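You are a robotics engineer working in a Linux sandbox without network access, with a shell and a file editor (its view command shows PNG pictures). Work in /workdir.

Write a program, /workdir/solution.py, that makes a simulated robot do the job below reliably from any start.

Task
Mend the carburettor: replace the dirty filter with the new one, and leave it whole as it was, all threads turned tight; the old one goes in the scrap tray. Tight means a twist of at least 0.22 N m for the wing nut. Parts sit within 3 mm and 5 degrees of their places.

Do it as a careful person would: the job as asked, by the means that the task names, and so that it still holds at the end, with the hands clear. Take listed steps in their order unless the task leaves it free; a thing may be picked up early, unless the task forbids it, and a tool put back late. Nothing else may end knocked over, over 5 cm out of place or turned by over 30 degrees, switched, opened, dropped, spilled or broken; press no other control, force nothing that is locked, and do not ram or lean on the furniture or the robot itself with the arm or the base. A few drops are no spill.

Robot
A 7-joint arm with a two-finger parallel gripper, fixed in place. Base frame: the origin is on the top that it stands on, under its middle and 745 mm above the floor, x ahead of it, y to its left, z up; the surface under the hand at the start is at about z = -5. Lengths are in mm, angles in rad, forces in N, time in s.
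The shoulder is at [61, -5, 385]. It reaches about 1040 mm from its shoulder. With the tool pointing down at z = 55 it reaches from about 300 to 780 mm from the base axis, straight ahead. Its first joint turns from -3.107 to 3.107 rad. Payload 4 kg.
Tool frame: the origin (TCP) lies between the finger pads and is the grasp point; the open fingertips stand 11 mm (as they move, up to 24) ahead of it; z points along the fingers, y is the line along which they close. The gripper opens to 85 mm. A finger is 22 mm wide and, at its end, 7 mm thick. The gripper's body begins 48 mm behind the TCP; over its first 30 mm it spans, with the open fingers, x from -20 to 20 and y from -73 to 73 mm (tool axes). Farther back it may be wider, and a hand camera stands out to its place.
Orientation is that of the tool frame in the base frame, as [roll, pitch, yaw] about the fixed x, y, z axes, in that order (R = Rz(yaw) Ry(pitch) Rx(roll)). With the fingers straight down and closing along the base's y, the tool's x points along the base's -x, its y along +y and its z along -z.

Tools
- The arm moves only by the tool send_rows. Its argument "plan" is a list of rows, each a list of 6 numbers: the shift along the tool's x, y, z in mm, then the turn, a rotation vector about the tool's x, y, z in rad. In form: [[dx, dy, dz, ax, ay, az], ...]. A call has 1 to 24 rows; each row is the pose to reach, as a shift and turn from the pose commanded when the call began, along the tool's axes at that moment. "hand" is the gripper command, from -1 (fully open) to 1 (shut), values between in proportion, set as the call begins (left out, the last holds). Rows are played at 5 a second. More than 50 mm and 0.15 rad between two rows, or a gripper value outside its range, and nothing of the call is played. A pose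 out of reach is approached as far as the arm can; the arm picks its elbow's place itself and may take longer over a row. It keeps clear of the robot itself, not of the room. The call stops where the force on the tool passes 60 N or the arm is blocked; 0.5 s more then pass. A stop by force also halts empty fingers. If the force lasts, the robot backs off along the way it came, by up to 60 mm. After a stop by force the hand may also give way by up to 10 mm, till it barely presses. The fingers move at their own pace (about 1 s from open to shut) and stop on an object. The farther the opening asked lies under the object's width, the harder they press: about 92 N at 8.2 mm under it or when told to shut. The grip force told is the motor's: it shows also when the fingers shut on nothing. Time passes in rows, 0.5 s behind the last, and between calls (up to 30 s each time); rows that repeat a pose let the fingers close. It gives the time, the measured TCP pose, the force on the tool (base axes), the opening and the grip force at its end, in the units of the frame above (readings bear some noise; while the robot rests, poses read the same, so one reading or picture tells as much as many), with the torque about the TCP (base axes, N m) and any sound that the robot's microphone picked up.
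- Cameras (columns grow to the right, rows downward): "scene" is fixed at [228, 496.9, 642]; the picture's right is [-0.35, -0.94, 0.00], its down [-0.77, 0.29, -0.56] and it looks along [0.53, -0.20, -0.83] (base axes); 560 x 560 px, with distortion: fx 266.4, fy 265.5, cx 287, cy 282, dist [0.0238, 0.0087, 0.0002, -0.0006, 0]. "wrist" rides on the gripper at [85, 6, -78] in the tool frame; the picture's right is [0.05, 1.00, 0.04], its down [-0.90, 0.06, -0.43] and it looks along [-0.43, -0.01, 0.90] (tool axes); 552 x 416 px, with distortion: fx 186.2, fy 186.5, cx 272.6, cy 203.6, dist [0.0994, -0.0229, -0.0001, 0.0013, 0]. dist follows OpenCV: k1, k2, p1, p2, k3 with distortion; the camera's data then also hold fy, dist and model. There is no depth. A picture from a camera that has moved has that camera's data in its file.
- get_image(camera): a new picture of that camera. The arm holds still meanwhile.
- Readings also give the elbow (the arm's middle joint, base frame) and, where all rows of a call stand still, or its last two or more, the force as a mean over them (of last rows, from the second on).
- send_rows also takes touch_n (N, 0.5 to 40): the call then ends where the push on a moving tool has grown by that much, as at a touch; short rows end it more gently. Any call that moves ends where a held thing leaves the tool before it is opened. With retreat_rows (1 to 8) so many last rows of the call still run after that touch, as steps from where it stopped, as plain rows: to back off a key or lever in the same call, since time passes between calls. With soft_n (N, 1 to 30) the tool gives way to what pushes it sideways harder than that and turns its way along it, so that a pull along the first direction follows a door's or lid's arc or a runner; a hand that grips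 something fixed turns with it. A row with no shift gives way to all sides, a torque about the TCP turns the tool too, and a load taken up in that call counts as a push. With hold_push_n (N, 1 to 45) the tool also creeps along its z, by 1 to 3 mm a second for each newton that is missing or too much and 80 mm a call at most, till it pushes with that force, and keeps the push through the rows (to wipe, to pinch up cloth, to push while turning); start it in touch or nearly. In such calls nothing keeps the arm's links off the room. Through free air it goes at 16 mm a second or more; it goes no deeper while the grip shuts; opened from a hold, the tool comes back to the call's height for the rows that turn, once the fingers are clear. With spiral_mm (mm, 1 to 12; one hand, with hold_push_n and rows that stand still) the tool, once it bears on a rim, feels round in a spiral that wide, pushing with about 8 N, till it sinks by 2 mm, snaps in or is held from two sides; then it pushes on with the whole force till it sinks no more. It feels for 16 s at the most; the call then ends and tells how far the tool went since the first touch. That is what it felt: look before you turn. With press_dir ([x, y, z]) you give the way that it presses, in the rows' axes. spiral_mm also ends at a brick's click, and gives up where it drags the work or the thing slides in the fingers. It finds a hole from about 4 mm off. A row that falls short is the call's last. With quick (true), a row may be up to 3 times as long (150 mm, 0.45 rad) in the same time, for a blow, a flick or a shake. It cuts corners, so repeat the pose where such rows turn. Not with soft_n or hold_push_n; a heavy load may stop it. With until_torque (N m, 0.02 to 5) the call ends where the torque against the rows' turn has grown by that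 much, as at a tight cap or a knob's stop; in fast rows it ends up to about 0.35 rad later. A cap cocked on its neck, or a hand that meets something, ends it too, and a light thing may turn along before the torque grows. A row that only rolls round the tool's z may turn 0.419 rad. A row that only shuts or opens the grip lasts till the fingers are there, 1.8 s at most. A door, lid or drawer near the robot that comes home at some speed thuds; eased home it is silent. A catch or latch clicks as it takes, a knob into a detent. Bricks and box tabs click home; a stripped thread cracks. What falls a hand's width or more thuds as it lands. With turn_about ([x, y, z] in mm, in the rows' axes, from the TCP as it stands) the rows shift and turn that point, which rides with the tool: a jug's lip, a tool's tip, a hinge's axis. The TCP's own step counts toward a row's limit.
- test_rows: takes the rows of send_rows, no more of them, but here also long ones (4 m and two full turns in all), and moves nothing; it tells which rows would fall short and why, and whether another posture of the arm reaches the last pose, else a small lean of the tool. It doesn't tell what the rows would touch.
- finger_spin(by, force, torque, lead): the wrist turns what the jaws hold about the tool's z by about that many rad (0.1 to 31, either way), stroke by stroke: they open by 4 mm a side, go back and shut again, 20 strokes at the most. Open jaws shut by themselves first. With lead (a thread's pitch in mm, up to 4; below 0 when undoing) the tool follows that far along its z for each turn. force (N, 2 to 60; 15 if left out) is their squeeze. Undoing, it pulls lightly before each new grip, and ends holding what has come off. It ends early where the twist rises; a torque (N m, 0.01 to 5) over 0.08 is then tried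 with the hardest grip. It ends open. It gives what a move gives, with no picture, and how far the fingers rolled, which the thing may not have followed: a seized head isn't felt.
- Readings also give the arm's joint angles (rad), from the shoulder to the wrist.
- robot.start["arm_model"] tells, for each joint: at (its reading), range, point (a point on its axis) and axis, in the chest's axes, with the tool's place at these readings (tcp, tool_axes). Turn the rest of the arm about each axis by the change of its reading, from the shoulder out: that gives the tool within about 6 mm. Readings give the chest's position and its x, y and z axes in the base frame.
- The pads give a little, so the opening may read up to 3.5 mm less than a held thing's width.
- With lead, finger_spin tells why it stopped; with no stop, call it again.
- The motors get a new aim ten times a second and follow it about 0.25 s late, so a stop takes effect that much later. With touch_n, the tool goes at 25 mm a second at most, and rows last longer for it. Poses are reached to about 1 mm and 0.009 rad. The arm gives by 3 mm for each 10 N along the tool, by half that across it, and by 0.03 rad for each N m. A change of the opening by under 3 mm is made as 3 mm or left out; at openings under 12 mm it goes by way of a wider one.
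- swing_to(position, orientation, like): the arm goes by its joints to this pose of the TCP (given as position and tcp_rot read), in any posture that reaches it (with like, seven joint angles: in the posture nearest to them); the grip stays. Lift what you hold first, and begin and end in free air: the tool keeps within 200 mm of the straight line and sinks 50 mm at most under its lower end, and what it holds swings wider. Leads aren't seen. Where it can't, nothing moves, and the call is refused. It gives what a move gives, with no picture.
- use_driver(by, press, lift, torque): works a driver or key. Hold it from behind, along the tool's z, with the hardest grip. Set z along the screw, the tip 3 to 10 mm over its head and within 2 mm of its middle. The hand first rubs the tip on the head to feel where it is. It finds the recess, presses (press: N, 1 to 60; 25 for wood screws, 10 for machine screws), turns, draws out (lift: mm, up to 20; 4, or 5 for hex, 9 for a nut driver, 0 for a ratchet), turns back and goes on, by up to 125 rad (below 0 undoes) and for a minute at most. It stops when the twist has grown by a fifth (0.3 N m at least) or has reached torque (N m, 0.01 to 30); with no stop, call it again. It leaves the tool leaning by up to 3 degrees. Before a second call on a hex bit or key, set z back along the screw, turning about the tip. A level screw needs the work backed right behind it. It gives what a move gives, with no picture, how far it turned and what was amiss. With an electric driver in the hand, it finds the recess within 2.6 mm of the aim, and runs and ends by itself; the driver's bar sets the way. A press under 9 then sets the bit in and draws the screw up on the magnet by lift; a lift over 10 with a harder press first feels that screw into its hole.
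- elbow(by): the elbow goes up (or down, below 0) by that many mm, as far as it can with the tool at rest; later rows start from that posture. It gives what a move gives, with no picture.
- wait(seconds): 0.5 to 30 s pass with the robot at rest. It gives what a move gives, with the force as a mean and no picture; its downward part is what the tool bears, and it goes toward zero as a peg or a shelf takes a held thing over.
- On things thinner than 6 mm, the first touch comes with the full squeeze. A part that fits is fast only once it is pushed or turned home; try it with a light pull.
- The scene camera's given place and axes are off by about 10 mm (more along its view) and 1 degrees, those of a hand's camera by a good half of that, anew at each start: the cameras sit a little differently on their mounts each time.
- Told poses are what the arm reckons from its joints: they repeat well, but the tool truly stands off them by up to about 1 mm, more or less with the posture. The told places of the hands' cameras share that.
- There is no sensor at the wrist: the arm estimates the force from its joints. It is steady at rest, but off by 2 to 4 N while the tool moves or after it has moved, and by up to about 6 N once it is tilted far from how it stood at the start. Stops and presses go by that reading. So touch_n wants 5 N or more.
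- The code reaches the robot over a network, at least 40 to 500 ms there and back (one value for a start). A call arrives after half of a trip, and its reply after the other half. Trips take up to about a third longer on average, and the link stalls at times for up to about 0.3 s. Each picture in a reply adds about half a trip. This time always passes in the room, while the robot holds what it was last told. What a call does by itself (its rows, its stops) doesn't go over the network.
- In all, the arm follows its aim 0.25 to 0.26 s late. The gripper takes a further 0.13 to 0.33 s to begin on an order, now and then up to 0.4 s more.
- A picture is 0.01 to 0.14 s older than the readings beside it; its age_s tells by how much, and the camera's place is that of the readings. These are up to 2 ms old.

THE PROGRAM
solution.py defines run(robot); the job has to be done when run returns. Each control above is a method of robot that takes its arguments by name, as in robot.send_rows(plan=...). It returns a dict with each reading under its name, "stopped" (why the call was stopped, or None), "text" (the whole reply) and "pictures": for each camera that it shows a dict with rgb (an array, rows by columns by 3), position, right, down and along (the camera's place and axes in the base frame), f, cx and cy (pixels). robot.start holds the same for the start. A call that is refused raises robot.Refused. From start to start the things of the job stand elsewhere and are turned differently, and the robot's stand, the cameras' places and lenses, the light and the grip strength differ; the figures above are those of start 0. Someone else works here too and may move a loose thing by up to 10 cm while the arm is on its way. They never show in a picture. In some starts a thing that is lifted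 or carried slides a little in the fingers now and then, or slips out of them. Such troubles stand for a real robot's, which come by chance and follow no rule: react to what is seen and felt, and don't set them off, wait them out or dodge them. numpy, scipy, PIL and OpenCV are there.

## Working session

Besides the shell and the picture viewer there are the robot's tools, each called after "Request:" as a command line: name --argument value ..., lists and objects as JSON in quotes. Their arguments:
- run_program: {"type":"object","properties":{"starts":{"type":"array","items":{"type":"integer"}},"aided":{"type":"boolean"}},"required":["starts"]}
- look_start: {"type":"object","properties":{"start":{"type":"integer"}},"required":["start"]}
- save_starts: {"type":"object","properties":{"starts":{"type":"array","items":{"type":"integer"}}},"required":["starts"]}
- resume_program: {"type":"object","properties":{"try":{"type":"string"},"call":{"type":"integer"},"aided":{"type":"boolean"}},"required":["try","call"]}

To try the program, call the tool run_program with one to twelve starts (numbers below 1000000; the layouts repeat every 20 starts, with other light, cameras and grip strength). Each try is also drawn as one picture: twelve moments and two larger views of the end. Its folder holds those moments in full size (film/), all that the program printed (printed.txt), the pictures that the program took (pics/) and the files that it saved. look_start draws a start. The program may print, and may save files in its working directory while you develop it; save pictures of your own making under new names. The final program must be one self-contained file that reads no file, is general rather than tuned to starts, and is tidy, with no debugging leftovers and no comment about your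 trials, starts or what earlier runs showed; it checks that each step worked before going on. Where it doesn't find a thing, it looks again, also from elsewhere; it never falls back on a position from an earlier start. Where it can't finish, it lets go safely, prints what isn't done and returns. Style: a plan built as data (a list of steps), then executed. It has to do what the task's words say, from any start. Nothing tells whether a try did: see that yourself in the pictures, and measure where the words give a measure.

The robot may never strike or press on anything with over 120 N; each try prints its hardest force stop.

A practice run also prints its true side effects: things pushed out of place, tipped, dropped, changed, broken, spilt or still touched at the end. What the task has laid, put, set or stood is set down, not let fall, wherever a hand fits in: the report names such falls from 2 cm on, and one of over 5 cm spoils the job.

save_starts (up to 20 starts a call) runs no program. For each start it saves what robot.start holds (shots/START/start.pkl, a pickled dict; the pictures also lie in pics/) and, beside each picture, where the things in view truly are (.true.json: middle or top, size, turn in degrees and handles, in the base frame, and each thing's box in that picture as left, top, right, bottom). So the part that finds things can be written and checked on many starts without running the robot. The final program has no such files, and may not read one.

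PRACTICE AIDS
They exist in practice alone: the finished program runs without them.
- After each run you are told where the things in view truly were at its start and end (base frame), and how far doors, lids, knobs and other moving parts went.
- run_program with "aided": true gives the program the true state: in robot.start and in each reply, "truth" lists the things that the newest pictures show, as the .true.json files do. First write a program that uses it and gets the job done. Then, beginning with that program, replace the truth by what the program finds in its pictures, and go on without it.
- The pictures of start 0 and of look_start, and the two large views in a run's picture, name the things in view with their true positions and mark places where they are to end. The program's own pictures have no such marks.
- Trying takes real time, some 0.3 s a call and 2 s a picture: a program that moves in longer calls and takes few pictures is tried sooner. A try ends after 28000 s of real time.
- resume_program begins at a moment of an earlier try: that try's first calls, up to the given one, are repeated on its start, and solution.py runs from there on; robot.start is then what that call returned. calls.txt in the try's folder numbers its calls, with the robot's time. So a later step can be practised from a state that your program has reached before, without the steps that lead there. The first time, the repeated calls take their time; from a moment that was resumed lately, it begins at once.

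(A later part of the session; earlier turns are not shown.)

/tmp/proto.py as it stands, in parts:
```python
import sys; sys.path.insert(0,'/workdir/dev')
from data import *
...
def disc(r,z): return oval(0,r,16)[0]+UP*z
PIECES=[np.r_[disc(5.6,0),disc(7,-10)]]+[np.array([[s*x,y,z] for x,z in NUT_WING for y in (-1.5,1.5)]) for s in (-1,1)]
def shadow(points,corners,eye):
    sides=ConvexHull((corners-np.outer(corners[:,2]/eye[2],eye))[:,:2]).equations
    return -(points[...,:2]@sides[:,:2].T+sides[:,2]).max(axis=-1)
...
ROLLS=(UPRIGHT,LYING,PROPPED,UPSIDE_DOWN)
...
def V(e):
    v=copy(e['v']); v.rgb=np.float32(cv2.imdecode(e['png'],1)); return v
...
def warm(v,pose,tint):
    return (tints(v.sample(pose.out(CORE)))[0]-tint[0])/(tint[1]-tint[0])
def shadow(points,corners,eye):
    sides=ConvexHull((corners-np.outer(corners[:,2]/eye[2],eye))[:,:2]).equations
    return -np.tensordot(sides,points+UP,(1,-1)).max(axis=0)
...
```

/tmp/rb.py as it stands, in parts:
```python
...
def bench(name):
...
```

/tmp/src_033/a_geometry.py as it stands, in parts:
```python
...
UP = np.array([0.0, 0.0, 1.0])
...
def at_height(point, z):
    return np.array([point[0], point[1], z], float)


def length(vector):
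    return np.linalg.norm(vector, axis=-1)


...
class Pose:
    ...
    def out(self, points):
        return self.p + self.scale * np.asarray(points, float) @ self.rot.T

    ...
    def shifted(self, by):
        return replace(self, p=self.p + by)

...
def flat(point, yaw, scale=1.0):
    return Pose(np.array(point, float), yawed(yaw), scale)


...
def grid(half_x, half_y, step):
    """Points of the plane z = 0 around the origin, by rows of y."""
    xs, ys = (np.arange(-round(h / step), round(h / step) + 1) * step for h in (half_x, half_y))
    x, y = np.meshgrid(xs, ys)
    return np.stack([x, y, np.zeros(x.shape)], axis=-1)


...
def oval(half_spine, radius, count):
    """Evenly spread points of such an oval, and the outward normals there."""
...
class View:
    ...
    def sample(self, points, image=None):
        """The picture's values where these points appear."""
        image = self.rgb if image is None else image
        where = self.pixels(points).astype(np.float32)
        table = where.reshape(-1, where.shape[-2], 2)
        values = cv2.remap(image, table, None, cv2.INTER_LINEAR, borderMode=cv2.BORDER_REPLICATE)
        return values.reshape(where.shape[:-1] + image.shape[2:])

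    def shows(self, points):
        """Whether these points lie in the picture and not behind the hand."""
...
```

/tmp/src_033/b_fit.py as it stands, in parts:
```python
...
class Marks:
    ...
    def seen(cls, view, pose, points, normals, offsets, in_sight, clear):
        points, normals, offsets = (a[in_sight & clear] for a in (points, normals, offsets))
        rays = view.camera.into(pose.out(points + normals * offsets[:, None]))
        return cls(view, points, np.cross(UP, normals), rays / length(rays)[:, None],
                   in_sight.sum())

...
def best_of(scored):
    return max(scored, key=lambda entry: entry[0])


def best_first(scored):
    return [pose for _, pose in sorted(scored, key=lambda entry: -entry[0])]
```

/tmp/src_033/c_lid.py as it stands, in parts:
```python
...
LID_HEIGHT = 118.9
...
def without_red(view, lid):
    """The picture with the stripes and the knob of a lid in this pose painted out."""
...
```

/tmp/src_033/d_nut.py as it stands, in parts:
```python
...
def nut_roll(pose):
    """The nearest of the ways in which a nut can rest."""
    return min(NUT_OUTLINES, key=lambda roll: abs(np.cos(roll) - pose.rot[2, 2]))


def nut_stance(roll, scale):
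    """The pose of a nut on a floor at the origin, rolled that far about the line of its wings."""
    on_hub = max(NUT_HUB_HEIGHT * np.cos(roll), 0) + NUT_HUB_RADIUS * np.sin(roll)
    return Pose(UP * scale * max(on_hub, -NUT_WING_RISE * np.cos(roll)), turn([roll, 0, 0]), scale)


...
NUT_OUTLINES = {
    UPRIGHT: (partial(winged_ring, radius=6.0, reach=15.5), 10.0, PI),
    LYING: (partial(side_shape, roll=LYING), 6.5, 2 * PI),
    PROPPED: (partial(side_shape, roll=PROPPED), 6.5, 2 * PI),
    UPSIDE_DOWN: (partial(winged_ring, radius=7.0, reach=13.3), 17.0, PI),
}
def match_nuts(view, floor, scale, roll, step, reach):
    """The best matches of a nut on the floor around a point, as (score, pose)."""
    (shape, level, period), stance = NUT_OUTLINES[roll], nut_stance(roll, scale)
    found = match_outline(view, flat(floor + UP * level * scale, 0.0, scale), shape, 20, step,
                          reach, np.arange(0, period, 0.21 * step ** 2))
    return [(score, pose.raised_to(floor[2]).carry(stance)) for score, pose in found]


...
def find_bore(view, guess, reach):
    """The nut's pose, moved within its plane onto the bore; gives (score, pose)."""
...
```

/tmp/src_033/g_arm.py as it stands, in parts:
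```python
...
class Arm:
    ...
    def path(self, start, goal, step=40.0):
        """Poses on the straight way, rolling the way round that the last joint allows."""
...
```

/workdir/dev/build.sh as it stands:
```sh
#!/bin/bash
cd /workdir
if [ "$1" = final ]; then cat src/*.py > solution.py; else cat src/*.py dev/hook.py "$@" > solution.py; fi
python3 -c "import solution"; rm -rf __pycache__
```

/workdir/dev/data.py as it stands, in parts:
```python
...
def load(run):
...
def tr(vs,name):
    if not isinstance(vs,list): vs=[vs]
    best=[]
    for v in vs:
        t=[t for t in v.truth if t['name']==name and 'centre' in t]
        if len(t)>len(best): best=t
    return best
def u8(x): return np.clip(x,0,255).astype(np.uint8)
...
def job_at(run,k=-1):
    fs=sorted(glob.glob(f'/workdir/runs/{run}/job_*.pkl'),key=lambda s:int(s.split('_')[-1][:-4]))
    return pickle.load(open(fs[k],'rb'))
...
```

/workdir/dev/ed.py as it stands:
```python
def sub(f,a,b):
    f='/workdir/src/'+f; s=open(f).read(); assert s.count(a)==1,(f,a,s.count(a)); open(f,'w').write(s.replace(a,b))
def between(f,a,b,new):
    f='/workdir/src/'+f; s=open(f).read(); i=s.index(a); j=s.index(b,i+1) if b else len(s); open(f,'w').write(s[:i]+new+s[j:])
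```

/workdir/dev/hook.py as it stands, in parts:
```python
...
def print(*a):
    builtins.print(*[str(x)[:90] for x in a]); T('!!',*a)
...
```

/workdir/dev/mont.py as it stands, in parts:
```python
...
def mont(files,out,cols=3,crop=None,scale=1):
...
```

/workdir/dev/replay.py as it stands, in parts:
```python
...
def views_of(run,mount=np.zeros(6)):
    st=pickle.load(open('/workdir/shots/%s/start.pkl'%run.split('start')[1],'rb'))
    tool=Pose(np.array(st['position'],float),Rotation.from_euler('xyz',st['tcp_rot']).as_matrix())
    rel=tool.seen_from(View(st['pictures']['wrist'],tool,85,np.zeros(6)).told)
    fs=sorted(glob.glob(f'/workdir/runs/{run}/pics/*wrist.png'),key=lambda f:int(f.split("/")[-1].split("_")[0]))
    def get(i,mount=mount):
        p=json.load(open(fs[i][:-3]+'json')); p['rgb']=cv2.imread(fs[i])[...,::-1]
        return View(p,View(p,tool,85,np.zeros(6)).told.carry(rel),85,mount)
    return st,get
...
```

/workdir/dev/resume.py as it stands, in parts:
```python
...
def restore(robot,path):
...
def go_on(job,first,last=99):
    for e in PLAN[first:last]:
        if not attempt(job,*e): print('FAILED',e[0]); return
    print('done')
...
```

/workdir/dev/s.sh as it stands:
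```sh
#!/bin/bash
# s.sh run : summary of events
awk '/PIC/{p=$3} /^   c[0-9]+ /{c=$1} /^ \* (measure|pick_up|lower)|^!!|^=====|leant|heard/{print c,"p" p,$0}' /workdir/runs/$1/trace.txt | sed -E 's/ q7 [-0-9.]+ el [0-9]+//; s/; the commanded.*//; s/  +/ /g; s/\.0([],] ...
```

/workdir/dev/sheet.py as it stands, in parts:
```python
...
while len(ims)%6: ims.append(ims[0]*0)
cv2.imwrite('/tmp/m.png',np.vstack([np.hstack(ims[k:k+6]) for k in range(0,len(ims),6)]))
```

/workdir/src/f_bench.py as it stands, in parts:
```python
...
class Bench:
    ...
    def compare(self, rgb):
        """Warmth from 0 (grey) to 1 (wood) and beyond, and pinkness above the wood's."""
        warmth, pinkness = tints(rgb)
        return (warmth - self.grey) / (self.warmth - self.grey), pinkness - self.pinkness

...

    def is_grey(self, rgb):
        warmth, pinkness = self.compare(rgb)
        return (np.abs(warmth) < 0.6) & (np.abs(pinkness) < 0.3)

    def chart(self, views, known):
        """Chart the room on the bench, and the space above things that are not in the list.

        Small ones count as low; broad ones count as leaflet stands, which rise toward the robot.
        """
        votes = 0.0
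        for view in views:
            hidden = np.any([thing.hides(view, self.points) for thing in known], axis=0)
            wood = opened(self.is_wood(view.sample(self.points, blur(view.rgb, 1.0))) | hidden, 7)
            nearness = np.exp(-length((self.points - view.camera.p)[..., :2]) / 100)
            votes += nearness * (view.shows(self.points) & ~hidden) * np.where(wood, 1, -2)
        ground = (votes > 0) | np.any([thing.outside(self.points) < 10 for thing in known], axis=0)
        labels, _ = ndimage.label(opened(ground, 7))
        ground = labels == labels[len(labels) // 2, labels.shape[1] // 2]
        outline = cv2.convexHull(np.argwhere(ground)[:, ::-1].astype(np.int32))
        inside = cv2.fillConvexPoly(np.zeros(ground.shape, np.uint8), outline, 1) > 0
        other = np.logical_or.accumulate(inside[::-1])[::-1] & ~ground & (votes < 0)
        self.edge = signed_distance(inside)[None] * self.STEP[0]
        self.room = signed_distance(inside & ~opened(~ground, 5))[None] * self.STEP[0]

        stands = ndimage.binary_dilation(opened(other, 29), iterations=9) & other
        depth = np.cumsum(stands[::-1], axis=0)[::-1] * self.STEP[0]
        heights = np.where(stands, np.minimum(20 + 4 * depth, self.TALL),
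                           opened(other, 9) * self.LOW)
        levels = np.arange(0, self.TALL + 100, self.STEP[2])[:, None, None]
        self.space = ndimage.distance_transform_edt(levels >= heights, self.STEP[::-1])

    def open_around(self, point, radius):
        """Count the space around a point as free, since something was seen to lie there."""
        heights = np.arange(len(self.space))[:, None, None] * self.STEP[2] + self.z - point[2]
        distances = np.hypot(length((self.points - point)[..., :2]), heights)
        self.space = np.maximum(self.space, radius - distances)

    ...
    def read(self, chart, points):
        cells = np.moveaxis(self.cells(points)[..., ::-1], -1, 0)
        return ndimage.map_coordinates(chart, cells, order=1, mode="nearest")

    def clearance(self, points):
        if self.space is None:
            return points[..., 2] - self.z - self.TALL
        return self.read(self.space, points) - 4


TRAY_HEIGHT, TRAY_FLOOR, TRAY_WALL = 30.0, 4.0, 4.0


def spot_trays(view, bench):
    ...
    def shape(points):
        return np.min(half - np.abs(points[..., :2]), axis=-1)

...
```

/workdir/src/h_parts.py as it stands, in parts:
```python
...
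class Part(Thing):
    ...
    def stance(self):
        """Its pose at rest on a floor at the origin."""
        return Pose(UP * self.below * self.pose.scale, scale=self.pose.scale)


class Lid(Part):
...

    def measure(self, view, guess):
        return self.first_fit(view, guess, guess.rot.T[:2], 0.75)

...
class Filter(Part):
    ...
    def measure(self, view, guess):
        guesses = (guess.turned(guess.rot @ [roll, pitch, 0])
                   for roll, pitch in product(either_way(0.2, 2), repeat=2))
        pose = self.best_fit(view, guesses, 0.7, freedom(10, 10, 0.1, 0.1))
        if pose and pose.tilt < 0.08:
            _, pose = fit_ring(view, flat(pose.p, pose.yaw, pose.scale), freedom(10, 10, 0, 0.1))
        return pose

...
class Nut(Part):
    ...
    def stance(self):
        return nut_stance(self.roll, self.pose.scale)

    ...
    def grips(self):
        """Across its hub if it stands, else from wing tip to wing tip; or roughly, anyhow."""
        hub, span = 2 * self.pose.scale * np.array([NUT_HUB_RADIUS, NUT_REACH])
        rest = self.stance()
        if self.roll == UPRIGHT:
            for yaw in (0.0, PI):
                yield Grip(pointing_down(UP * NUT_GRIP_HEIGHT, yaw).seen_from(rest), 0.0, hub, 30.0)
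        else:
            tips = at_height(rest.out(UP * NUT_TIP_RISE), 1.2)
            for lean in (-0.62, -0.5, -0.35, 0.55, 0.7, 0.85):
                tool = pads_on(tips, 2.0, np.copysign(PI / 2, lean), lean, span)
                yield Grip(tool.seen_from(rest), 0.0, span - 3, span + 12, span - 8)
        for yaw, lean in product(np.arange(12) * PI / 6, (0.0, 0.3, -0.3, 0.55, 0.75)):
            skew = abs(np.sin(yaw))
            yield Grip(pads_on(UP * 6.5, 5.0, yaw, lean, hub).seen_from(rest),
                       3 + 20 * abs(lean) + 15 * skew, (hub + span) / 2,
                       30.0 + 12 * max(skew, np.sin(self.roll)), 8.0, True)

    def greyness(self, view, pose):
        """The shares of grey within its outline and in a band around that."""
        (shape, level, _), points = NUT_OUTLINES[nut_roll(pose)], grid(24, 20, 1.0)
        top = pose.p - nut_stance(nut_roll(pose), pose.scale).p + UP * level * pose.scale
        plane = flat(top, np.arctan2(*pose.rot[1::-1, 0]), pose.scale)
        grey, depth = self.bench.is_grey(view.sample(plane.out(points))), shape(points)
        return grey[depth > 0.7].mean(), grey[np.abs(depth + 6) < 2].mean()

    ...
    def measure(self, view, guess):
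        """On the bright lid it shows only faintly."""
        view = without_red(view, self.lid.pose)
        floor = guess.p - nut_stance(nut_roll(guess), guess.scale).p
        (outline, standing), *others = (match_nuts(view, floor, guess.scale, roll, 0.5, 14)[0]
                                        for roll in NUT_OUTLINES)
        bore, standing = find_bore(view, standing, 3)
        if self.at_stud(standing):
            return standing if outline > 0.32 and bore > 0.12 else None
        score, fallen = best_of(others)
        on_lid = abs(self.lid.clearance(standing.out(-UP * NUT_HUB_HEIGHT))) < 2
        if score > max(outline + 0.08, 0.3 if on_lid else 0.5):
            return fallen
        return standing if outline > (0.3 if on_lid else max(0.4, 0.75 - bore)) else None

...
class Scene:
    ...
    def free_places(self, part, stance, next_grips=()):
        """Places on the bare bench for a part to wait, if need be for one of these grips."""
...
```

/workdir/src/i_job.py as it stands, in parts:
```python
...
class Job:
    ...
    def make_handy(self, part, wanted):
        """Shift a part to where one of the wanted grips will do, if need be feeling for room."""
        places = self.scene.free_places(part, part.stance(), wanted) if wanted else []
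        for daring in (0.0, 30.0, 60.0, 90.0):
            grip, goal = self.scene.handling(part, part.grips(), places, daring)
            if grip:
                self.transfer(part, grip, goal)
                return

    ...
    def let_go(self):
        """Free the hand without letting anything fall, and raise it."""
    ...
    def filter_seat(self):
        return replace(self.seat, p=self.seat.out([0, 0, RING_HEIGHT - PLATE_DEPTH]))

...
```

```bash
cd /workdir && cat > /tmp/w9.py <<'E'
exec(open('/tmp/proto.py').read())
R=pickle.load(open('/tmp/w7.pkl','rb')); ims=[]; last=None
for r,k,T,c in R:
    if not len(c) or r[:3]=='033': continue
    d=np.linalg.norm(c[:,None,:3]-T,axis=-1)
    rows=[]
    for i,t in enumerate(T):
        m=c[d[:,i]<10]
        if len(m) and t[2]<60 and m[m[:,6].argmax()][7]<0.6: rows.append(('P',m[m[:,6].argmax()]))
    n=c[(d.min(1)>25)&(c[:,3]==0)&(c[:,6]>0.42)&(c[:,9]<120)&(c[:,7]-c[:,8]>0.55)]
    rows+=[('N',x) for x in n[:1]]
    for tag,x in rows:
        if r!=last: vs=load('/workdir/runs/'+r); j=job_at(r); last=r
        v=vs[k]; B=j.scene.bench; im=u8(v.sample(x[:3]+grid(40,40,.4))).copy()
        col=np.median(v.sample(x[:3]+oval(0,4.5,12)[0]),axis=0)
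        if tag=='P': print(r,k,x[4:9],col,np.array(B.compare(col)),np.array([B.grey,B.warmth,B.pinkness]))
        cv2.putText(im,'%s %.2f %.2f %.2f'%(tag,*x[6:9]),(3,15),0,.5,(0,255,0),2); ims.append(im)
mont(ims[:40],'/tmp/m.png',8)
E
python3 /tmp/w9.py
```

```text
020_start19 22 [1.57 0.   0.58 0.16 0.16] [73.28 78.41 70.15] [0.21 0.02] [-0.02  0.29 -0.2 ]
020_start19 22 [2.09 0.   0.47 0.27 0.25] [67.44 67.39 58.12] [0.53 0.06] [-0.02  0.29 -0.2 ]
020_start19 43 [2.09 0.   0.48 0.31 0.24] [70.99 74.22 67.61] [0.22 0.06] [-0.02  0.29 -0.2 ]
022_start4 28 [1.57 0.   0.66 0.09 0.  ] [73.93 75.35 77.35] [0.08 0.4 ] [-0.09  0.5  -0.4 ]
024_start22 27 [3.14 0.   0.54 0.08 0.  ] [49.33 40.02 28.7 ] [0.5  0.34] [ 0.17  0.83 -0.45]
024_start22 47 [3.14 0.   0.6  0.05 0.01] [110.72  99.42  86.63] [0.11 0.43] [ 0.17  0.83 -0.45]
024_start25 27 [1.57 0.   0.59 0.08 0.11] [59.71 57.8  45.31] [0.57 0.06] [ 0.08  0.4  -0.26]
024_start25 27 [1.57 1.   0.58 0.04 0.08] [50.82 45.59 31.61] [1.13 0.02] [ 0.08  0.4  -0.26]
024_start25 62 [1.57 0.   0.61 0.12 0.1 ] [68.51 66.8  55.01] [0.41 0.1 ] [ 0.08  0.4  -0.26]
024_start25 62 [1.57 1.   0.53 0.01 0.09] [54.89 48.18 32.97] [1.23 0.03] [ 0.08  0.4  -0.26]
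024_start26 28 [1.57 1.   0.54 0.1  0.13] [102.67  84.72  79.22] [0.3  0.05] [0.15 0.49 0.07]
024_start26 28 [1.57 0.   0.57 0.14 0.14] [104.8   90.24  86.4 ] [0.11 0.03] [0.15 0.49 0.07]
024_start26 61 [1.57 1.   0.51 0.11 0.13] [93.03 79.18 74.7 ] [0.18 0.03] [0.15 0.49 0.07]
024_start26 61 [1.57 0.   0.6  0.1  0.16] [89.21 75.95 72.42] [0.15 0.04] [0.15 0.49 0.07]
024_start27 38 [ 2.09 50.    0.29  0.    0.  ] [23.88  4.43  5.76] [2.28 1.82] [ 0.03  0.51 -0.37]
024_start27 55 [0.   0.   0.66 0.16 0.01] [217.44 217.95 207.73] [0.04 0.32] [ 0.03  0.51 -0.37]
024_start29 28 [1.57 0.   0.59 0.14 0.12] [57.4  51.04 44.37] [0.44 0.31] [ 0.06  0.48 -0.33]
024_start29 62 [1.57 0.   0.61 0.16 0.11] [55.12 51.88 42.27] [0.45 0.19] [ 0.06  0.48 -0.33]
026_start54 27 [1.57 3.   0.46 0.41 0.13] [131.11 127.48 129.3 ] [-0.07  0.13] [ 0.04  0.4  -0.09]
026_start58 27 [1.57 0.   0.55 0.31 0.14] [85.18 97.03 95.82] [-0.01 -0.06] [-0.11  0.21 -0.08]
032_start64 36 [1.57 0.   0.62 0.16 0.11] [77.93 78.45 79.26] [-0.01  0.1 ] [-0.01  0.32 -0.1 ]
032_start66 27 [1.57 0.   0.56 0.13 0.17] [68.97 66.41 59.34] [ 0.03 -0.12] [0.13 0.55 0.05]
032_start66 60 [1.57 0.   0.57 0.18 0.14] [82.84 80.12 72.78] [-0.02 -0.11] [0.13 0.55 0.05]
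032_start67 52 [1.57 0.   0.58 0.22 0.12] [115.33 121.38 115.19] [-0.03  0.26] [ 0.02  0.46 -0.36]
032_start67 64 [1.57 0.   0.58 0.39 0.12] [125.28 128.64 119.17] [0.07 0.26] [ 0.02  0.46 -0.36]
032_start69 27 [1.57 0.   0.57 0.28 0.11] [ 96.58  97.97 101.56] [0.   0.04] [-0.05  0.29 -0.02]
032_start69 62 [1.57 0.   0.6  0.19 0.12] [83.95 78.64 81.65] [0.23 0.11] [-0.05  0.29 -0.02]
```

View /tmp/m.png

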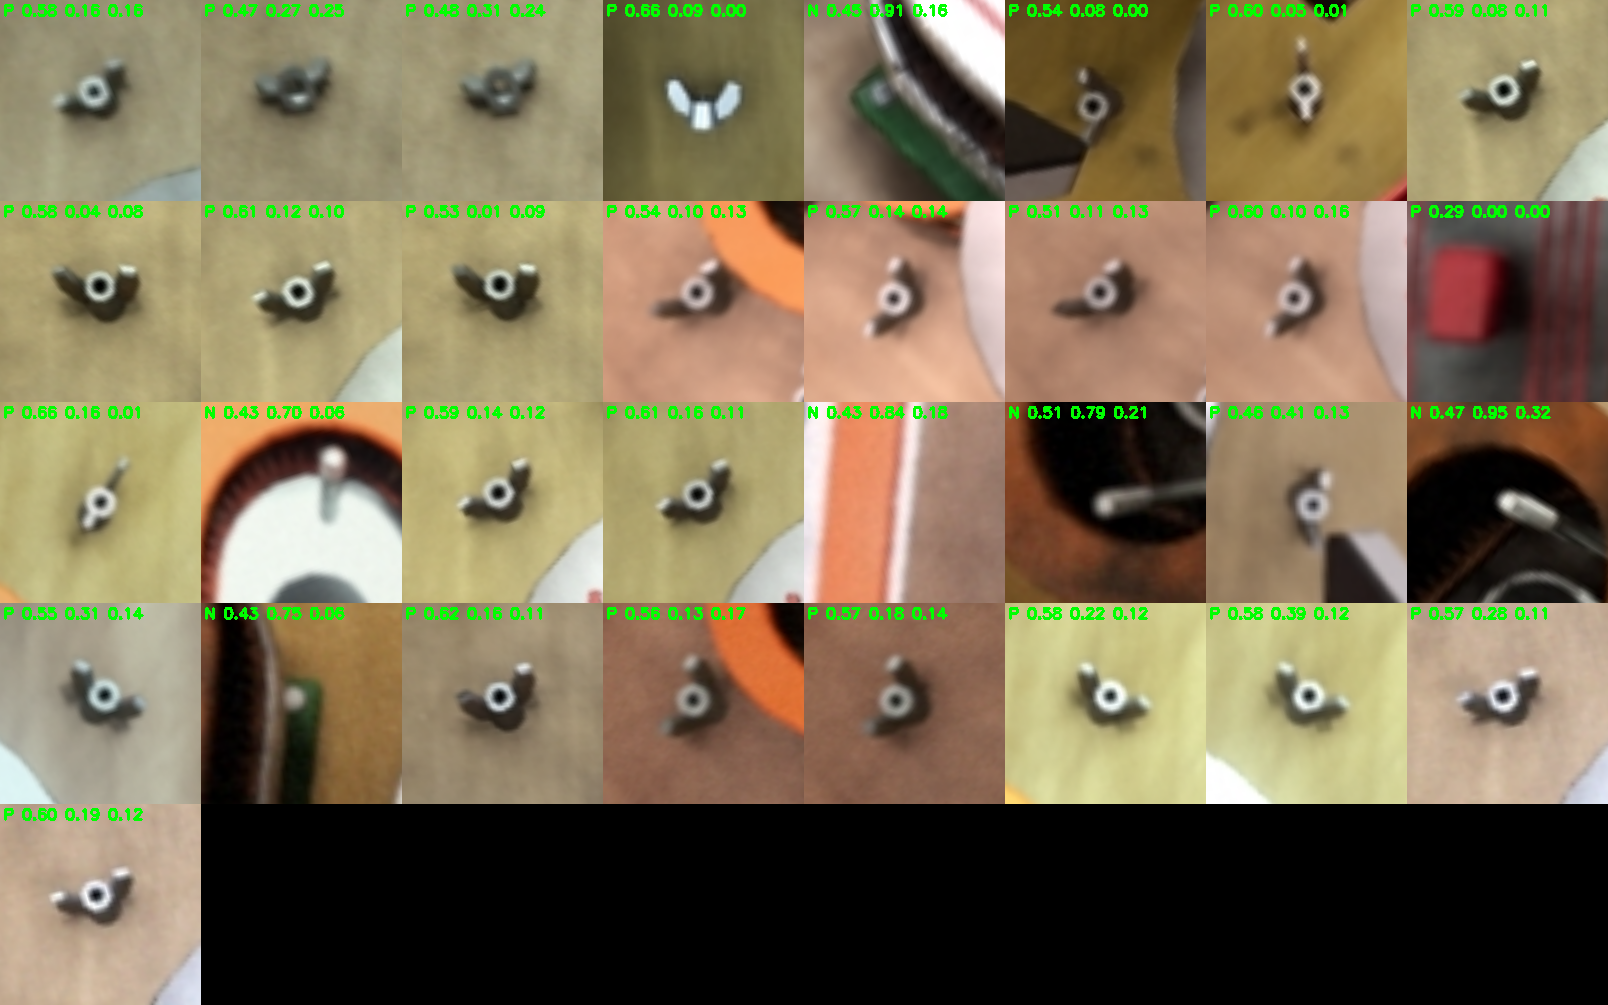

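```bash
cd /workdir && cat > /tmp/w10.py <<'E'
exec(open('/tmp/proto.py').read())
cv2.setNumThreads(1)
shape2=nut_shape
def shape1(points,eye,pose):
    solid=np.max([shadow(points,pose.out(p),eye) for p in PIECES],axis=0)
    facing=pose.rot[:,2]@eye/length(eye)
    if abs(facing)<0.35: return solid
    return np.minimum(solid,-shadow(points,pose.out(disc(3.2,-10*(facing<0))),eye))
def f(r):
    global nut_shape
    r=os.path.basename(r); out=[]; rng=np.random.default_rng(int(r[:3])+int(r.split('start')[1]))
    vs=load('/workdir/runs/'+r); j=job_at(r); c=[]; seen={}
    if not j.nuts: return []
    for k,v in enumerate(vs):
        for t in tr(v,'wing nut'):
            p=np.array(t['centre']); s=v.camera.p-p
            if p[2]<30 and length(s)<330 and 0.25<length(s[:2])/s[2]<1.0 and v.shows(p+oval(0,20,8)[0]).all() and v.opening>80:
                key=tuple(t['centre']); seen[key]=seen.get(key,0)+1
                if (t['tilt']>20 and seen[key]<5) or rng.random()<0.2: c.append((k,t))
    for k,t in c[:14]:
        v=vs[k]; fl=at_height(t['centre'],j.scene.bench.z); res=[]
        for g,nut_shape in ((match_nuts,None),(mn,shape1),(mn,shape2)):
            res.append([g(v,fl,j.seat.scale,x,0.5,10)[0] for x in ROLLS])
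        s=v.camera.p-fl
        out.append((r,k,t,length(s),length(s[:2])/s[2],res,[find_bore(v,x[0][1],3) for x in res]))
    return out
from multiprocessing import Pool
rs=[r for r in sorted(glob.glob('/workdir/runs/0*_start*')) if glob.glob(r+'/job_*') and os.path.exists(r+'/log.pkl') and os.path.basename(r)>'017']
with Pool(2) as P: R=sum(P.map(f,rs,1),[])
pickle.dump(R,open('/tmp/w10.pkl','wb')); print(len(R))
E
cat > /tmp/w11.py <<'E'
exec(open('/tmp/proto.py').read())
R=pickle.load(open('/tmp/w10.pkl','rb'))
R=[x for x in R if max(s for m in x[5] for s,_ in m)>0.42]
for k in range(4):
    X=[x for x in R if np.argmin([abs(np.degrees(r)-x[2]['tilt']) for r in ROLLS])==k]
    print('class',k,len(X))
    for m in range(3):
        if not X: continue
        s=np.array([[s for s,_ in x[5][m]] for x in X])
        print('  ',m,'score',np.percentile(s[:,k],[0,10,50,90]),'margin',np.percentile(s[:,k]-np.delete(s,k,1).max(1),[0,10,50]),'picked',np.bincount((s+[0.08,0,0,0]).argmax(1),minlength=4),np.bincount((s+[0.02,0,0,0]).argmax(1),minlength=4))
E
time OMP_NUM_THREADS=1 OPENBLAS_NUM_THREADS=1 python3 /tmp/w10.py; python3 /tmp/w11.py
```

```text
110
class 0 81
   0 score [0.39 0.48 0.56 0.63] margin [-0.08 -0.03  0.07] picked [81  0  0  0] [69  0  0 12]
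   1 score [0.3  0.41 0.52 0.61] margin [-0.03  0.03  0.11] picked [81  0  0  0] [79  0  0  2]
   2 score [0.36 0.45 0.6  0.66] margin [0.01 0.06 0.16] picked [81  0  0  0] [81  0  0  0]
class 1 7
   0 score [0.42 0.43 0.57 0.65] margin [-0.01  0.02  0.07] picked [0 6 1 0] [0 6 1 0]
   1 score [0.4  0.45 0.57 0.64] margin [-0.03 -0.01  0.05] picked [0 6 1 0] [0 6 1 0]
   2 score [0.4  0.45 0.57 0.64] margin [-0.03 -0.01  0.03] picked [1 5 1 0] [0 6 1 0]
class 2 1
   0 score [0.37 0.37 0.37 0.37] margin [-0.07 -0.07 -0.07] picked [1 0 0 0] [0 1 0 0]
   1 score [0.4 0.4 0.4 0.4] margin [-0.01 -0.01 -0.01] picked [1 0 0 0] [1 0 0 0]
   2 score [0.42 0.42 0.42 0.42] margin [-0.02 -0.02 -0.02] picked [1 0 0 0] [1 0 0 0]
class 3 6
   0 score [0.6  0.63 0.66 0.69] margin [0.15 0.17 0.19] picked [0 0 0 6] [0 0 0 6]
   1 score [0.49 0.5  0.57 0.62] margin [0.12 0.13 0.21] picked [0 0 0 6] [0 0 0 6]
   2 score [0.58 0.58 0.62 0.66] margin [0.12 0.13 0.2 ] picked [0 0 0 6] [0 0 0 6]
real	2m25.118s
user	4m39.104s
sys	0m7.160s
```

```bash
cd /workdir && cat > /tmp/e8.py <<'E'
import sys; sys.path.insert(0,'/workdir/dev')
from ed import *
sub('f_bench.py','(np.abs(pinkness) < 0.3)\n\n    def chart','(pinkness > -0.3) & (pinkness < 0.6)\n\n    def chart')
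between('h_parts.py','    def greyness(','    def measure(self, view, guess):\n        """On the bright','''    def contrast(self, view, pose):
        """How well a nut in this pose stands out by its grey, from 0 to 1."""
        (shape, level, _), points = NUT_OUTLINES[nut_roll(pose)], grid(24, 20, 1.0)
        top = pose.p - nut_stance(nut_roll(pose), pose.scale).p + UP * level * pose.scale
        plane = flat(top, np.arctan2(*pose.rot[1::-1, 0]), pose.scale)
        grey, depth = self.bench.is_grey(view.sample(plane.out(points))), shape(points)
        return max(grey[depth > 0.7].mean() - grey[np.abs(depth + 6) < 2].mean(), 0.0)

    def spot(self, view, scene):
        """It may lie on the rim of a stand's base; what shows farther in is only print."""
        view, scale, found = without_red(view, self.lid.pose), self.pose.scale, []
        for height, roll in product((0, LID_HEIGHT), NUT_OUTLINES):
            floor = at_height(view.camera.p, self.bench.z + height * scale)
            reach = min(0.8 * length(view.camera.p - floor), 300)
            for score, pose in match_nuts(view, floor, scale, roll, 1.0, reach):
                step = scene.floor(at_height(pose.p, floor[2] + 15), self) - floor[2]
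                printed = self.bench.covers(pose.p + UP * (110 if height else 220))
                if score > (0.3 if height else 0.38) and -3 < step < 12 and not printed:
                    distance = length((pose.p - self.pose.p)[:2])
                    found.append((score + 0.1 * self.contrast(view, pose) - distance / 3000,
                                  pose.shifted(UP * step)))
        return best_first(found)[:4]

''')
sub('h_parts.py','''        if score > max(outline + 0.08, 0.3 if on_lid else 0.5):''','''        enough = 0.3 if on_lid else 0.41 if self.contrast(view, fallen) > 0.6 else 0.5
        if score > max(outline + 0.08, enough):''')
sub('h_parts.py','(0.0, 0.3, -0.3, 0.55, 0.75)','(0.0, 0.3, -0.3, 0.55, -0.6, 0.75)')
sub('f_bench.py','''        return self.read(self.space, points) - 4
''','''        return self.read(self.space, points) - 4

    def covers(self, point):
        """Whether the chart has something at this point."""
        return self.clearance(point[None])[0] < 0
''')
sub('i_job.py','''        places = self.scene.free_places(part, part.stance(), wanted) if wanted else []
''','''        if self.scene.bench.covers(part.pose.p):
            self.scene.bench.open_around(part.pose.p, 80.0)
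        places = self.scene.free_places(part, part.stance(), wanted) if wanted else []
''')
E
python3 /tmp/e8.py; cat > /tmp/w12.py <<'E'
exec(open('/tmp/proto.py').read())
from replay import *
cv2.setNumThreads(1)
for run,ks,g in (('033_start122',[89,90,91,92,93,255],[668,160]),('033_start128',[22,23,30,35],[454,-388])):
    j=job_at(run); _,get=views_of(run,j.arm.mount); B=j.scene.bench; n=j.nuts[1]; n.bench=B
    for k in ks:
        v=get(k); p=n.measure(v,flat([*g,B.z+10],0,n.pose.scale)); print(k,p and (p.p,nut_roll(p)))
        if k in (89,23): print([p.p for p in n.spot(v,j.scene)])
D=pickle.load(open('/tmp/nutset2.pkl','rb'))
def f(i):
    e=D[i]; v=V(e); fl=e['p']-UP*10*e['scale']; B.grey,B.warmth,B.pinkness=e['tint']
    s,p=best_of([match_nuts(v,fl,e['scale'],r,0.5,14)[0] for r in ROLLS[1:]])
    return i,e['t'] is not None,s,n.contrast(v,p)
from multiprocessing import Pool
with Pool(2) as P: R=np.array(P.map(f,[i for i,e in enumerate(D) if (e['t'] is None or e['t']['tilt']>20) and e['p'][2]<100]))
print('true fallen contrast',np.percentile(R[R[:,1]>0,3],[0,5,25,50])); N=R[R[:,1]==0]; print(N[(N[:,2]>0.38)&(N[:,2]<0.5)&(N[:,3]>0.4)])
E
OMP_NUM_THREADS=1 OPENBLAS_NUM_THREADS=1 python3 /tmp/w12.py; grep get_image runs/033_start128/calls.txt | sed -n 21p; sed -n 136,152p runs/033_start128/calls.txt | tr '\n' ';'; echo; grep get_image runs/033_start122/calls.txt | sed -n 72,73p
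```

```text
89 None
[array([671.1 , 162.98,  -2.36]), array([670.09, 168.01,   1.16]), array([672.1 , 164.99,  -1.86]), array([672.1 , 161.97,  -3.24])]
90 (array([670.51, 162.51,  -3.3 ]), 2.0943951023931953)
91 (array([670.51, 163.02,  -3.3 ]), 2.0943951023931953)
92 (array([670.01, 163.02,  -3.3 ]), 2.0943951023931953)
93 (array([670.51, 163.02,  -3.3 ]), 2.0943951023931953)
255 (array([671.02, 163.52,  -2.42]), 1.5707963267948966)
22 (array([ 453.76, -390.31,    8.62]), 0.0)
23 (array([ 454.56, -387.96,    8.62]), 0.0)
[array([ 578.33, -100.86,   18.72]), array([ 453.1 , -388.68,    4.31]), array([ 454.11, -387.67,    8.72]), array([ 398.57, -143.28,    5.19])]
30 (array([ 453.5 , -390.58,    8.62]), 0.0)
35 None
true fallen contrast [0.52 0.92 0.98 0.99]
[[167.     0.     0.41   0.56]
 [173.     0.     0.48   0.97]
 [425.     0.     0.42   0.85]
 [449.     0.     0.42   0.86]
 [452.     0.     0.43   0.88]
 [465.     0.     0.4    0.53]
 [514.     0.     0.4    0.95]
 [791.     0.     0.39   0.45]
 [836.     0.     0.41   0.76]]
148 346.2 s get_image
136 317.2 s send_rows;137 318.8 s send_rows;138 321.9 s send_rows;139 326.2 s send_rows;140 327.9 s send_rows;141 330.6 s send_rows;142 334.7 s send_rows;143 336.0 s send_rows;144 339.2 s send_rows;145 342.2 s send_rows;146 343.8 s send_rows;147 345.9 s send_rows;148 346.2 s get_image;149 349.1 s send_rows;150 352.8 s send_rows;151 353.1 s get_image;152 355.4 s send_rows;
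548 1247.7 s get_image
562 1278.0 s get_image
```

```bash
cd /workdir && sed -n 548,563p runs/033_start122/calls.txt | tr '\n' ';'; cat > /tmp/w13.py <<'E'
exec(open('/tmp/proto.py').read())
D=pickle.load(open('/tmp/nutset2.pkl','rb')); ims=[]
for i in (167,173,425,449,452,465,514,836):
    e=D[i]; v=V(e); fl=e['p']-UP*10*e['scale']
    s,p=best_of([match_nuts(v,fl,e['scale'],r,0.5,14)[0] for r in ROLLS[1:]])
    im=u8(v.sample(p.p+grid(40,40,.4))).copy(); cv2.putText(im,'%d %.2f'%(i,s),(3,15),0,.5,(0,255,0),2); ims.append(im)
mont(ims,'/tmp/m.png',8)
E
python3 /tmp/w13.py
cat > dev/x5.py <<'E'
@guarded
def run(robot):
    p=robot.start['position'] if 'position' in robot.start else robot.wait(seconds=0.5)['position']
    job=restore(robot,'033_start122/job_0.pkl' if p[1]>0 else '033_start128/job_0.pkl')
    for n in job.nuts: n.bench=job.scene.bench
    s=job.seat.scale; job.nuts[1].pose=flat(np.array(p)-UP*16,0,s)
    if p[1]>0:
        job.new.pose=job.filter_seat(); job.dirty.pose=flat([470,439,37],np.radians(-39),s)
    else: job.nuts[0].pose=flat([476,46,9],0.9,s)
    job.let_go()
    go_on(job,*((11,12) if p[1]>0 else (5,6)))
ATTEMPTS=8
E
dev/build.sh dev/resume.py dev/x5.py
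```

```text
548 1247.7 s get_image;549 1250.4 s send_rows;550 1251.6 s send_rows;551 1254.4 s send_rows;552 1255.6 s send_rows;553 1260.4 s send_rows;554 1262.1 s send_rows;555 1264.6 s send_rows;556 1266.9 s send_rows;557 1270.3 s send_rows;558 1271.6 s send_rows;559 1274.0 s send_rows;560 1275.9 s send_rows;561 1277.8 s send_rows;562 1278.0 s get_image;563 1281.0 s send_rows;
```

View /tmp/m.png

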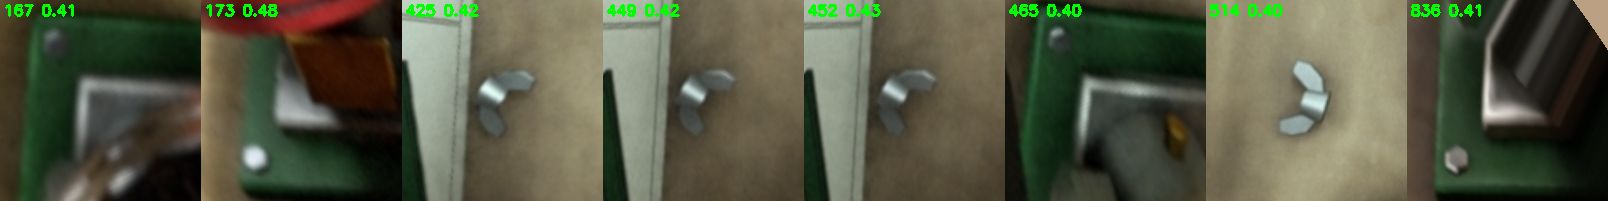

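```bash
cd /workdir && cat > /tmp/e9.py <<'E'
import sys; sys.path.insert(0,'/workdir/dev')
from ed import *
between('f_bench.py','    def is_grey(','    def chart(','')
sub('h_parts.py','stands out by its grey, from 0 to 1.','stands out by its grey from the wood, from 0 to 1.')
sub('h_parts.py','''        grey, depth = self.bench.is_grey(view.sample(plane.out(points))), shape(points)
        return max(grey[depth > 0.7].mean() - grey[np.abs(depth + 6) < 2].mean(), 0.0)
''','''        warm, depth = self.bench.compare(view.sample(plane.out(points)))[0] > 0.6, shape(points)
        return max(warm[np.abs(depth + 6) < 2].mean() - warm[depth > 0.7].mean(), 0.0)
''')
sub('h_parts.py','self.contrast(view, fallen) > 0.6 else','self.contrast(view, fallen) > 0.55 else')
E
python3 /tmp/e9.py; OMP_NUM_THREADS=1 OPENBLAS_NUM_THREADS=1 python3 /tmp/w12.py; dev/build.sh dev/resume.py dev/x5.py
```

```text
89 None
[array([671.1 , 162.98,  -2.36]), array([672.1 , 161.97,  -3.24]), array([672.1 , 164.99,  -1.86]), array([670.09, 168.01,   1.16])]
90 (array([670.51, 162.51,  -3.3 ]), 2.0943951023931953)
91 (array([670.51, 163.02,  -3.3 ]), 2.0943951023931953)
92 (array([670.01, 163.02,  -3.3 ]), 2.0943951023931953)
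93 (array([670.51, 163.02,  -3.3 ]), 2.0943951023931953)
255 (array([671.02, 163.52,  -2.42]), 1.5707963267948966)
22 (array([ 453.76, -390.31,    8.62]), 0.0)
23 (array([ 454.56, -387.96,    8.62]), 0.0)
[array([ 578.33, -100.86,   18.72]), array([ 453.1 , -388.68,    4.31]), array([ 454.11, -387.67,    8.72]), array([ 398.57, -143.28,    5.19])]
30 (array([ 453.5 , -390.58,    8.62]), 0.0)
35 None
true fallen contrast [0.52 0.92 0.98 0.99]
[[173.     0.     0.48   0.52]
 [350.     0.     0.39   0.74]
 [425.     0.     0.42   0.85]
 [449.     0.     0.42   0.86]
 [452.     0.     0.43   0.88]
 [514.     0.     0.4    0.95]
 [726.     0.     0.38   0.66]]
```

Request:
resume_program --try "033_start128" --call 144 --aided true

```text
start 128: the program ran to its end; ended at 369 s after 15 calls; force stops 0; side effects: none; picture: runs/035_start128/film.png
truly, at the start (base frame, mm): new filter middle [702.0, -229.0, 21.0], turned -155.0 degrees; air cleaner lid middle [621.0, -86.0, 122.0], turned 95.0 degrees; wing nut middle [616.0, -27.0, 128.0], turned 6.0 degrees; dirty filter middle [621.0, -86.0, 93.0], turned 95.0 degrees; scrap tray top [611.0, 149.0, 4.0], turned 99.0 degrees; kit box leaflet middle [395.0, -487.0, 132.0], turned -85.0 degrees; blue kit box left front ear middle [247.0, -361.0, 1.0], turned to -0.0 degrees (shut 90.0, open 0.0); carburettor leaflet middle [310.0, -43.0, 132.0], turned 97.0 degrees; hub bearing middle [166.0, -204.0, 11.0], turned -116.0 degrees; blue kit box inner wall middle [149.0, -285.0, 1.0], turned to 0.0 degrees (shut 90.0, open 0.0); blue kit box wall top middle [144.0, -312.0, 1.0], turned to -0.0 degrees (shut 90.0, open 0.0); blue kit box left side middle [224.0, -466.0, 1.0], turned to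 0.0 degrees (shut 90.0, open 0.0); blue kit box front wall middle [138.0, -339.0, 1.0], turned to -0.0 degrees (shut 90.0, open 0.0)
truly, at the end (base frame, mm): new filter middle [702.0, -229.0, 21.0], turned -155.0 degrees; air cleaner lid middle [621.0, -86.0, 122.0], turned 95.0 degrees; wing nut middle [457.0, -387.0, 11.0], turned 120.0 degrees; wing nut middle [476.0, 46.0, 8.0], turned 51.0 degrees; dirty filter middle [621.0, -86.0, 93.0], turned 95.0 degrees; scrap tray top [611.0, 149.0, 4.0], turned 99.0 degrees; kit box leaflet middle [395.0, -487.0, 132.0], turned -85.0 degrees; white lens middle [623.0, -542.0, 26.0], turned 112.0 degrees; blue kit box left front ear middle [247.0, -361.0, 1.0], turned to -0.0 degrees (shut 90.0, open 0.0); carburettor leaflet middle [310.0, -43.0, 132.0], turned 97.0 degrees; orange lens middle [591.0, -648.0, 26.0], turned 94.0 degrees; blue kit box left side middle [224.0, -466.0, 1.0], turned to 0.0 degrees (shut 90.0, open 0.0); hub bearing middle [166.0, -204.0, 11.0], turned -116.0 degrees; red lens middle [786.0, -571.0, 26.0], turned 44.0 degrees; blue kit box inner wall middle [149.0, -285.0, 1.0], turned to 0.0 degrees (shut 90.0, open 0.0); blue kit box wall top middle [144.0, -312.0, 1.0], turned to -0.0 degrees (shut 90.0, open 0.0)
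truly, parts that move: blue kit box left front ear turns from 90 (shut) to 0 (open) degrees: -0 at the start, -0 to -0 on the way, -0 at the end; blue kit box inner wall turns from 90 (shut) to 0 (open) degrees: 0 at the start, 0 to 0 on the way, 0 at the end; blue kit box wall top turns from 90 (shut) to 0 (open) degrees: -0 at the start, -0 to -0 on the way, -0 at the end; blue kit box left side turns from 90 (shut) to 0 (open) degrees: 0 at the start, 0 to 0 on the way, 0 at the end; blue kit box front wall turns from 90 (shut) to 0 (open) degrees: -0 at the start, -0 to -0 on the way, -0 at the end; blue kit box left back ear turns from 90 (shut) to 0 (open) degrees: 0 at the start, 0 to 0 on the way, 0 at the end
done
```

```bash
cd /workdir && dev/s.sh 035_start128; sed -i 's/    go_on(job,\*((11,12).*/    go_on(job,11,12)/' dev/x5.py; dev/build.sh dev/resume.py dev/x5.py
```

```text
c1 p ===== take off the right call 1
c5 p0 measure right None 
c8 p1 measure right None TRUE [476, 46, 8] y51.0 t0 z[-1, 17]
c14 p3 measure right [ 455. -387.5 8.7] y129.3 t0.0 TRUE [457, -387, 11] y120.0 t0 z[2, 20]
c14 p3 !! done
```

Request:
resume_program --try "033_start128" --call 144 --aided true

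```text
start 128: the program ran to its end; ended at 810 s after 184 calls; force stops 0; side effects: none; picture: runs/036_start128/film.png
truly, at the start (base frame, mm): new filter middle [702.0, -229.0, 21.0], turned -155.0 degrees; air cleaner lid middle [621.0, -86.0, 122.0], turned 95.0 degrees; wing nut middle [616.0, -27.0, 128.0], turned 6.0 degrees; dirty filter middle [621.0, -86.0, 93.0], turned 95.0 degrees; scrap tray top [611.0, 149.0, 4.0], turned 99.0 degrees; kit box leaflet middle [395.0, -487.0, 132.0], turned -85.0 degrees; blue kit box left front ear middle [247.0, -361.0, 1.0], turned to -0.0 degrees (shut 90.0, open 0.0); carburettor leaflet middle [310.0, -43.0, 132.0], turned 97.0 degrees; hub bearing middle [166.0, -204.0, 11.0], turned -116.0 degrees; blue kit box inner wall middle [149.0, -285.0, 1.0], turned to 0.0 degrees (shut 90.0, open 0.0); blue kit box wall top middle [144.0, -312.0, 1.0], turned to -0.0 degrees (shut 90.0, open 0.0); blue kit box left side middle [224.0, -466.0, 1.0], turned to 0.0 degrees (shut 90.0, open 0.0); blue kit box front wall middle [138.0, -339.0, 1.0], turned to -0.0 degrees (shut 90.0, open 0.0)
truly, at the end (base frame, mm): new filter middle [702.0, -229.0, 21.0], turned -155.0 degrees; air cleaner lid middle [621.0, -86.0, 122.0], turned 95.0 degrees; wing nut middle [457.0, -387.0, 11.0], turned 120.0 degrees; wing nut middle [476.0, 46.0, 8.0], turned 51.0 degrees; dirty filter middle [621.0, -86.0, 93.0], turned 95.0 degrees; scrap tray top [611.0, 149.0, 4.0], turned 99.0 degrees; kit box leaflet middle [395.0, -487.0, 132.0], turned -85.0 degrees; white lens middle [623.0, -542.0, 26.0], turned 112.0 degrees; blue kit box left front ear middle [247.0, -361.0, 1.0], turned to -0.0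 degrees (shut 90.0, open 0.0); orange lens middle [591.0, -648.0, 26.0], turned 94.0 degrees; blue kit box left side middle [224.0, -466.0, 1.0], turned to 0.0 degrees (shut 90.0, open 0.0); carburettor leaflet middle [310.0, -43.0, 132.0], turned 97.0 degrees; blue kit box inner wall middle [149.0, -285.0, 1.0], turned to 0.0 degrees (shut 90.0, open 0.0); hub bearing middle [166.0, -204.0, 11.0], turned -116.0 degrees; red lens middle [786.0, -571.0, 26.0], turned 44.0 degrees; blue kit box wall top middle [144.0, -312.0, 1.0], turned to -0.0 degrees (shut 90.0, open 0.0)
truly, parts that move: blue kit box left front ear turns from 90 (shut) to 0 (open) degrees: -0 at the start, -0 to -0 on the way, -0 at the end; blue kit box inner wall turns from 90 (shut) to 0 (open) degrees: 0 at the start, 0 to 0 on the way, 0 at the end; blue kit box wall top turns from 90 (shut) to 0 (open) degrees: -0 at the start, -0 to -0 on the way, -0 at the end; blue kit box left side turns from 90 (shut) to 0 (open) degrees: 0 at the start, 0 to 0 on the way, 0 at the end; blue kit box front wall turns from 90 (shut) to 0 (open) degrees: -0 at the start, -0 to -0 on the way, -0 at the end; blue kit box left back ear turns from 90 (shut) to 0 (open) degrees: 0 at the start, 0 to 0 on the way, 0 at the end
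screw the right wing nut tight: the hand has no room or reach for the right wing nut
screw the right wing nut tight: the hand has no room or reach for the right wing nut
screw the right wing nut tight: the hand has no room or reach for the right wing nut
screw the right wing nut tight: the hand has no room or reach for the right wing nut
screw the right wing nut tight: stopped in row 9: the force on the tool changed by as much
screw the right wing nut tight: the hand has no room or reach for the right wing nut
screw the right wing nut tight: the hand has no room or reach for the right wing nut
screw the right wing nut tight: the hand has no room or reach for the right wing nut
FAILED screw the right wing nut tight
```

```bash
cd /workdir && dev/s.sh 036_start128 | grep -v "None"; grep -B3 "^!!.*stopped in row 9" runs/036_start128/trace.txt | cut -c1-200; cat > /tmp/w14.py <<'E'
import sys; sys.path.insert(0,'/workdir/dev')
from replay import *
run='033_start128'; j=job_at(run); _,get=views_of(run,j.arm.mount); B=j.scene.bench; ims=[]
for k in (23,12,35,22,30,11):
    v=get(k); P=np.array([420,-420,B.z+3])+grid(140,110,.5); im=u8(v.sample(P)).copy()
    for h in (0,110,220):
        m=B.clearance(P+UP*h)<0
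        cv2.drawContours(im,cv2.findContours(m.astype(np.uint8),cv2.RETR_LIST,1)[0],-1,(0,0,255),1)
    ims.append(im)
mont(ims,'/tmp/m.png',3)
E
python3 /tmp/w14.py
```

```text
c1 p ===== screw the right tight call 1
c14 p3 measure right [ 455.1 -387.5 8.7] y129.3 t0.0 TRUE [457, -387, 11] y120.0 t0 z[2, 20]
c14 p3 !! screw the right tight: the hand has no room or reach for the right wing nut
c19 p4 measure right [ 455.1 -387. 8.7] y117.3 t0.0 TRUE [457, -387, 11] y120.0 t0 z[2, 20]
c19 p4 !! screw the right tight: the hand has no room or reach for the right wing nut
c22 p5 measure right [ 455.3 -386.9 8.7] y123.3 t0.0 TRUE [457, -387, 11] y120.0 t0 z[2, 20]
c22 p5 !! screw the right tight: the hand has no room or reach for the right wing nut
c27 p6 measure right [ 455.1 -387. 8.7] y126.3 t0.0 TRUE [457, -387, 11] y120.0 t0 z[2, 20]
c27 p6 !! screw the right tight: the hand has no room or reach for the right wing nut
c77 p22 measure right [ 666.7 -142.5 14.3] y-128.4 t60.0 TRUE [476, 46, 8] y51.0 t0 z[-1, 17]
c77 p22 pick_up right rough True cost 24.0 tool [ 669.8 -145. 36.5] y-38.4 t17.2
c81 p22 !! screw the right tight: stopped in row 9: the force on the tool changed by as much as was asked
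c165 p46 measure right [ 455.3 -387.4 8.7] y120.3 t0.0 TRUE [457, -387, 11] y120.0 t0 z[2, 20]
c165 p46 !! screw the right tight: the hand has no room or reach for the right wing nut
c170 p47 measure right [ 455.4 -387.6 8.7] y123.3 t0.0 TRUE [457, -387, 11] y120.0 t0 z[2, 20]
c170 p47 !! screw the right tight: the hand has no room or reach for the right wing nut
c182 p51 measure right [ 455.3 -387.2 8.7] y111.3 t0.0 TRUE [457, -387, 11] y120.0 t0 z[2, 20]
c182 p51 !! screw the right tight: the hand has no room or reach for the right wing nut
c183 p51 !! FAILED screw the right tight
   c79 travel/rise_for/move t 549.6 [ 763.3 -120.9  166.9] y-133.7 t0.1 F [0.3, -0.1, -0.3] Mz -0.17 w 42.3 g 0.0 q7 -2.26 el 504
   c80 pick_up/travel/move t 553.5 [ 670.9 -160.8  166.4] y-38.6 t16.9 F [0.5, 0.4, 1.2] Mz 0.09 w 42.3 g 0.1 q7 -0.52 el 483
   c81 pick_up/travel/move t 556.1 [ 672.5 -161.   139.2] y-38.9 t16.8 F [0.2, -0.5, 2.8] Mz -0.15 w 42.3 g 0.1 q7 -0.52 el 471 stopped in row 9: the force on the tool changed by as much as was aske
!! screw the right wing nut tight: stopped in row 9: the force on the tool changed by as much as was asked; the commanded pose now lies on the row's line, as far along as the tool got
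```

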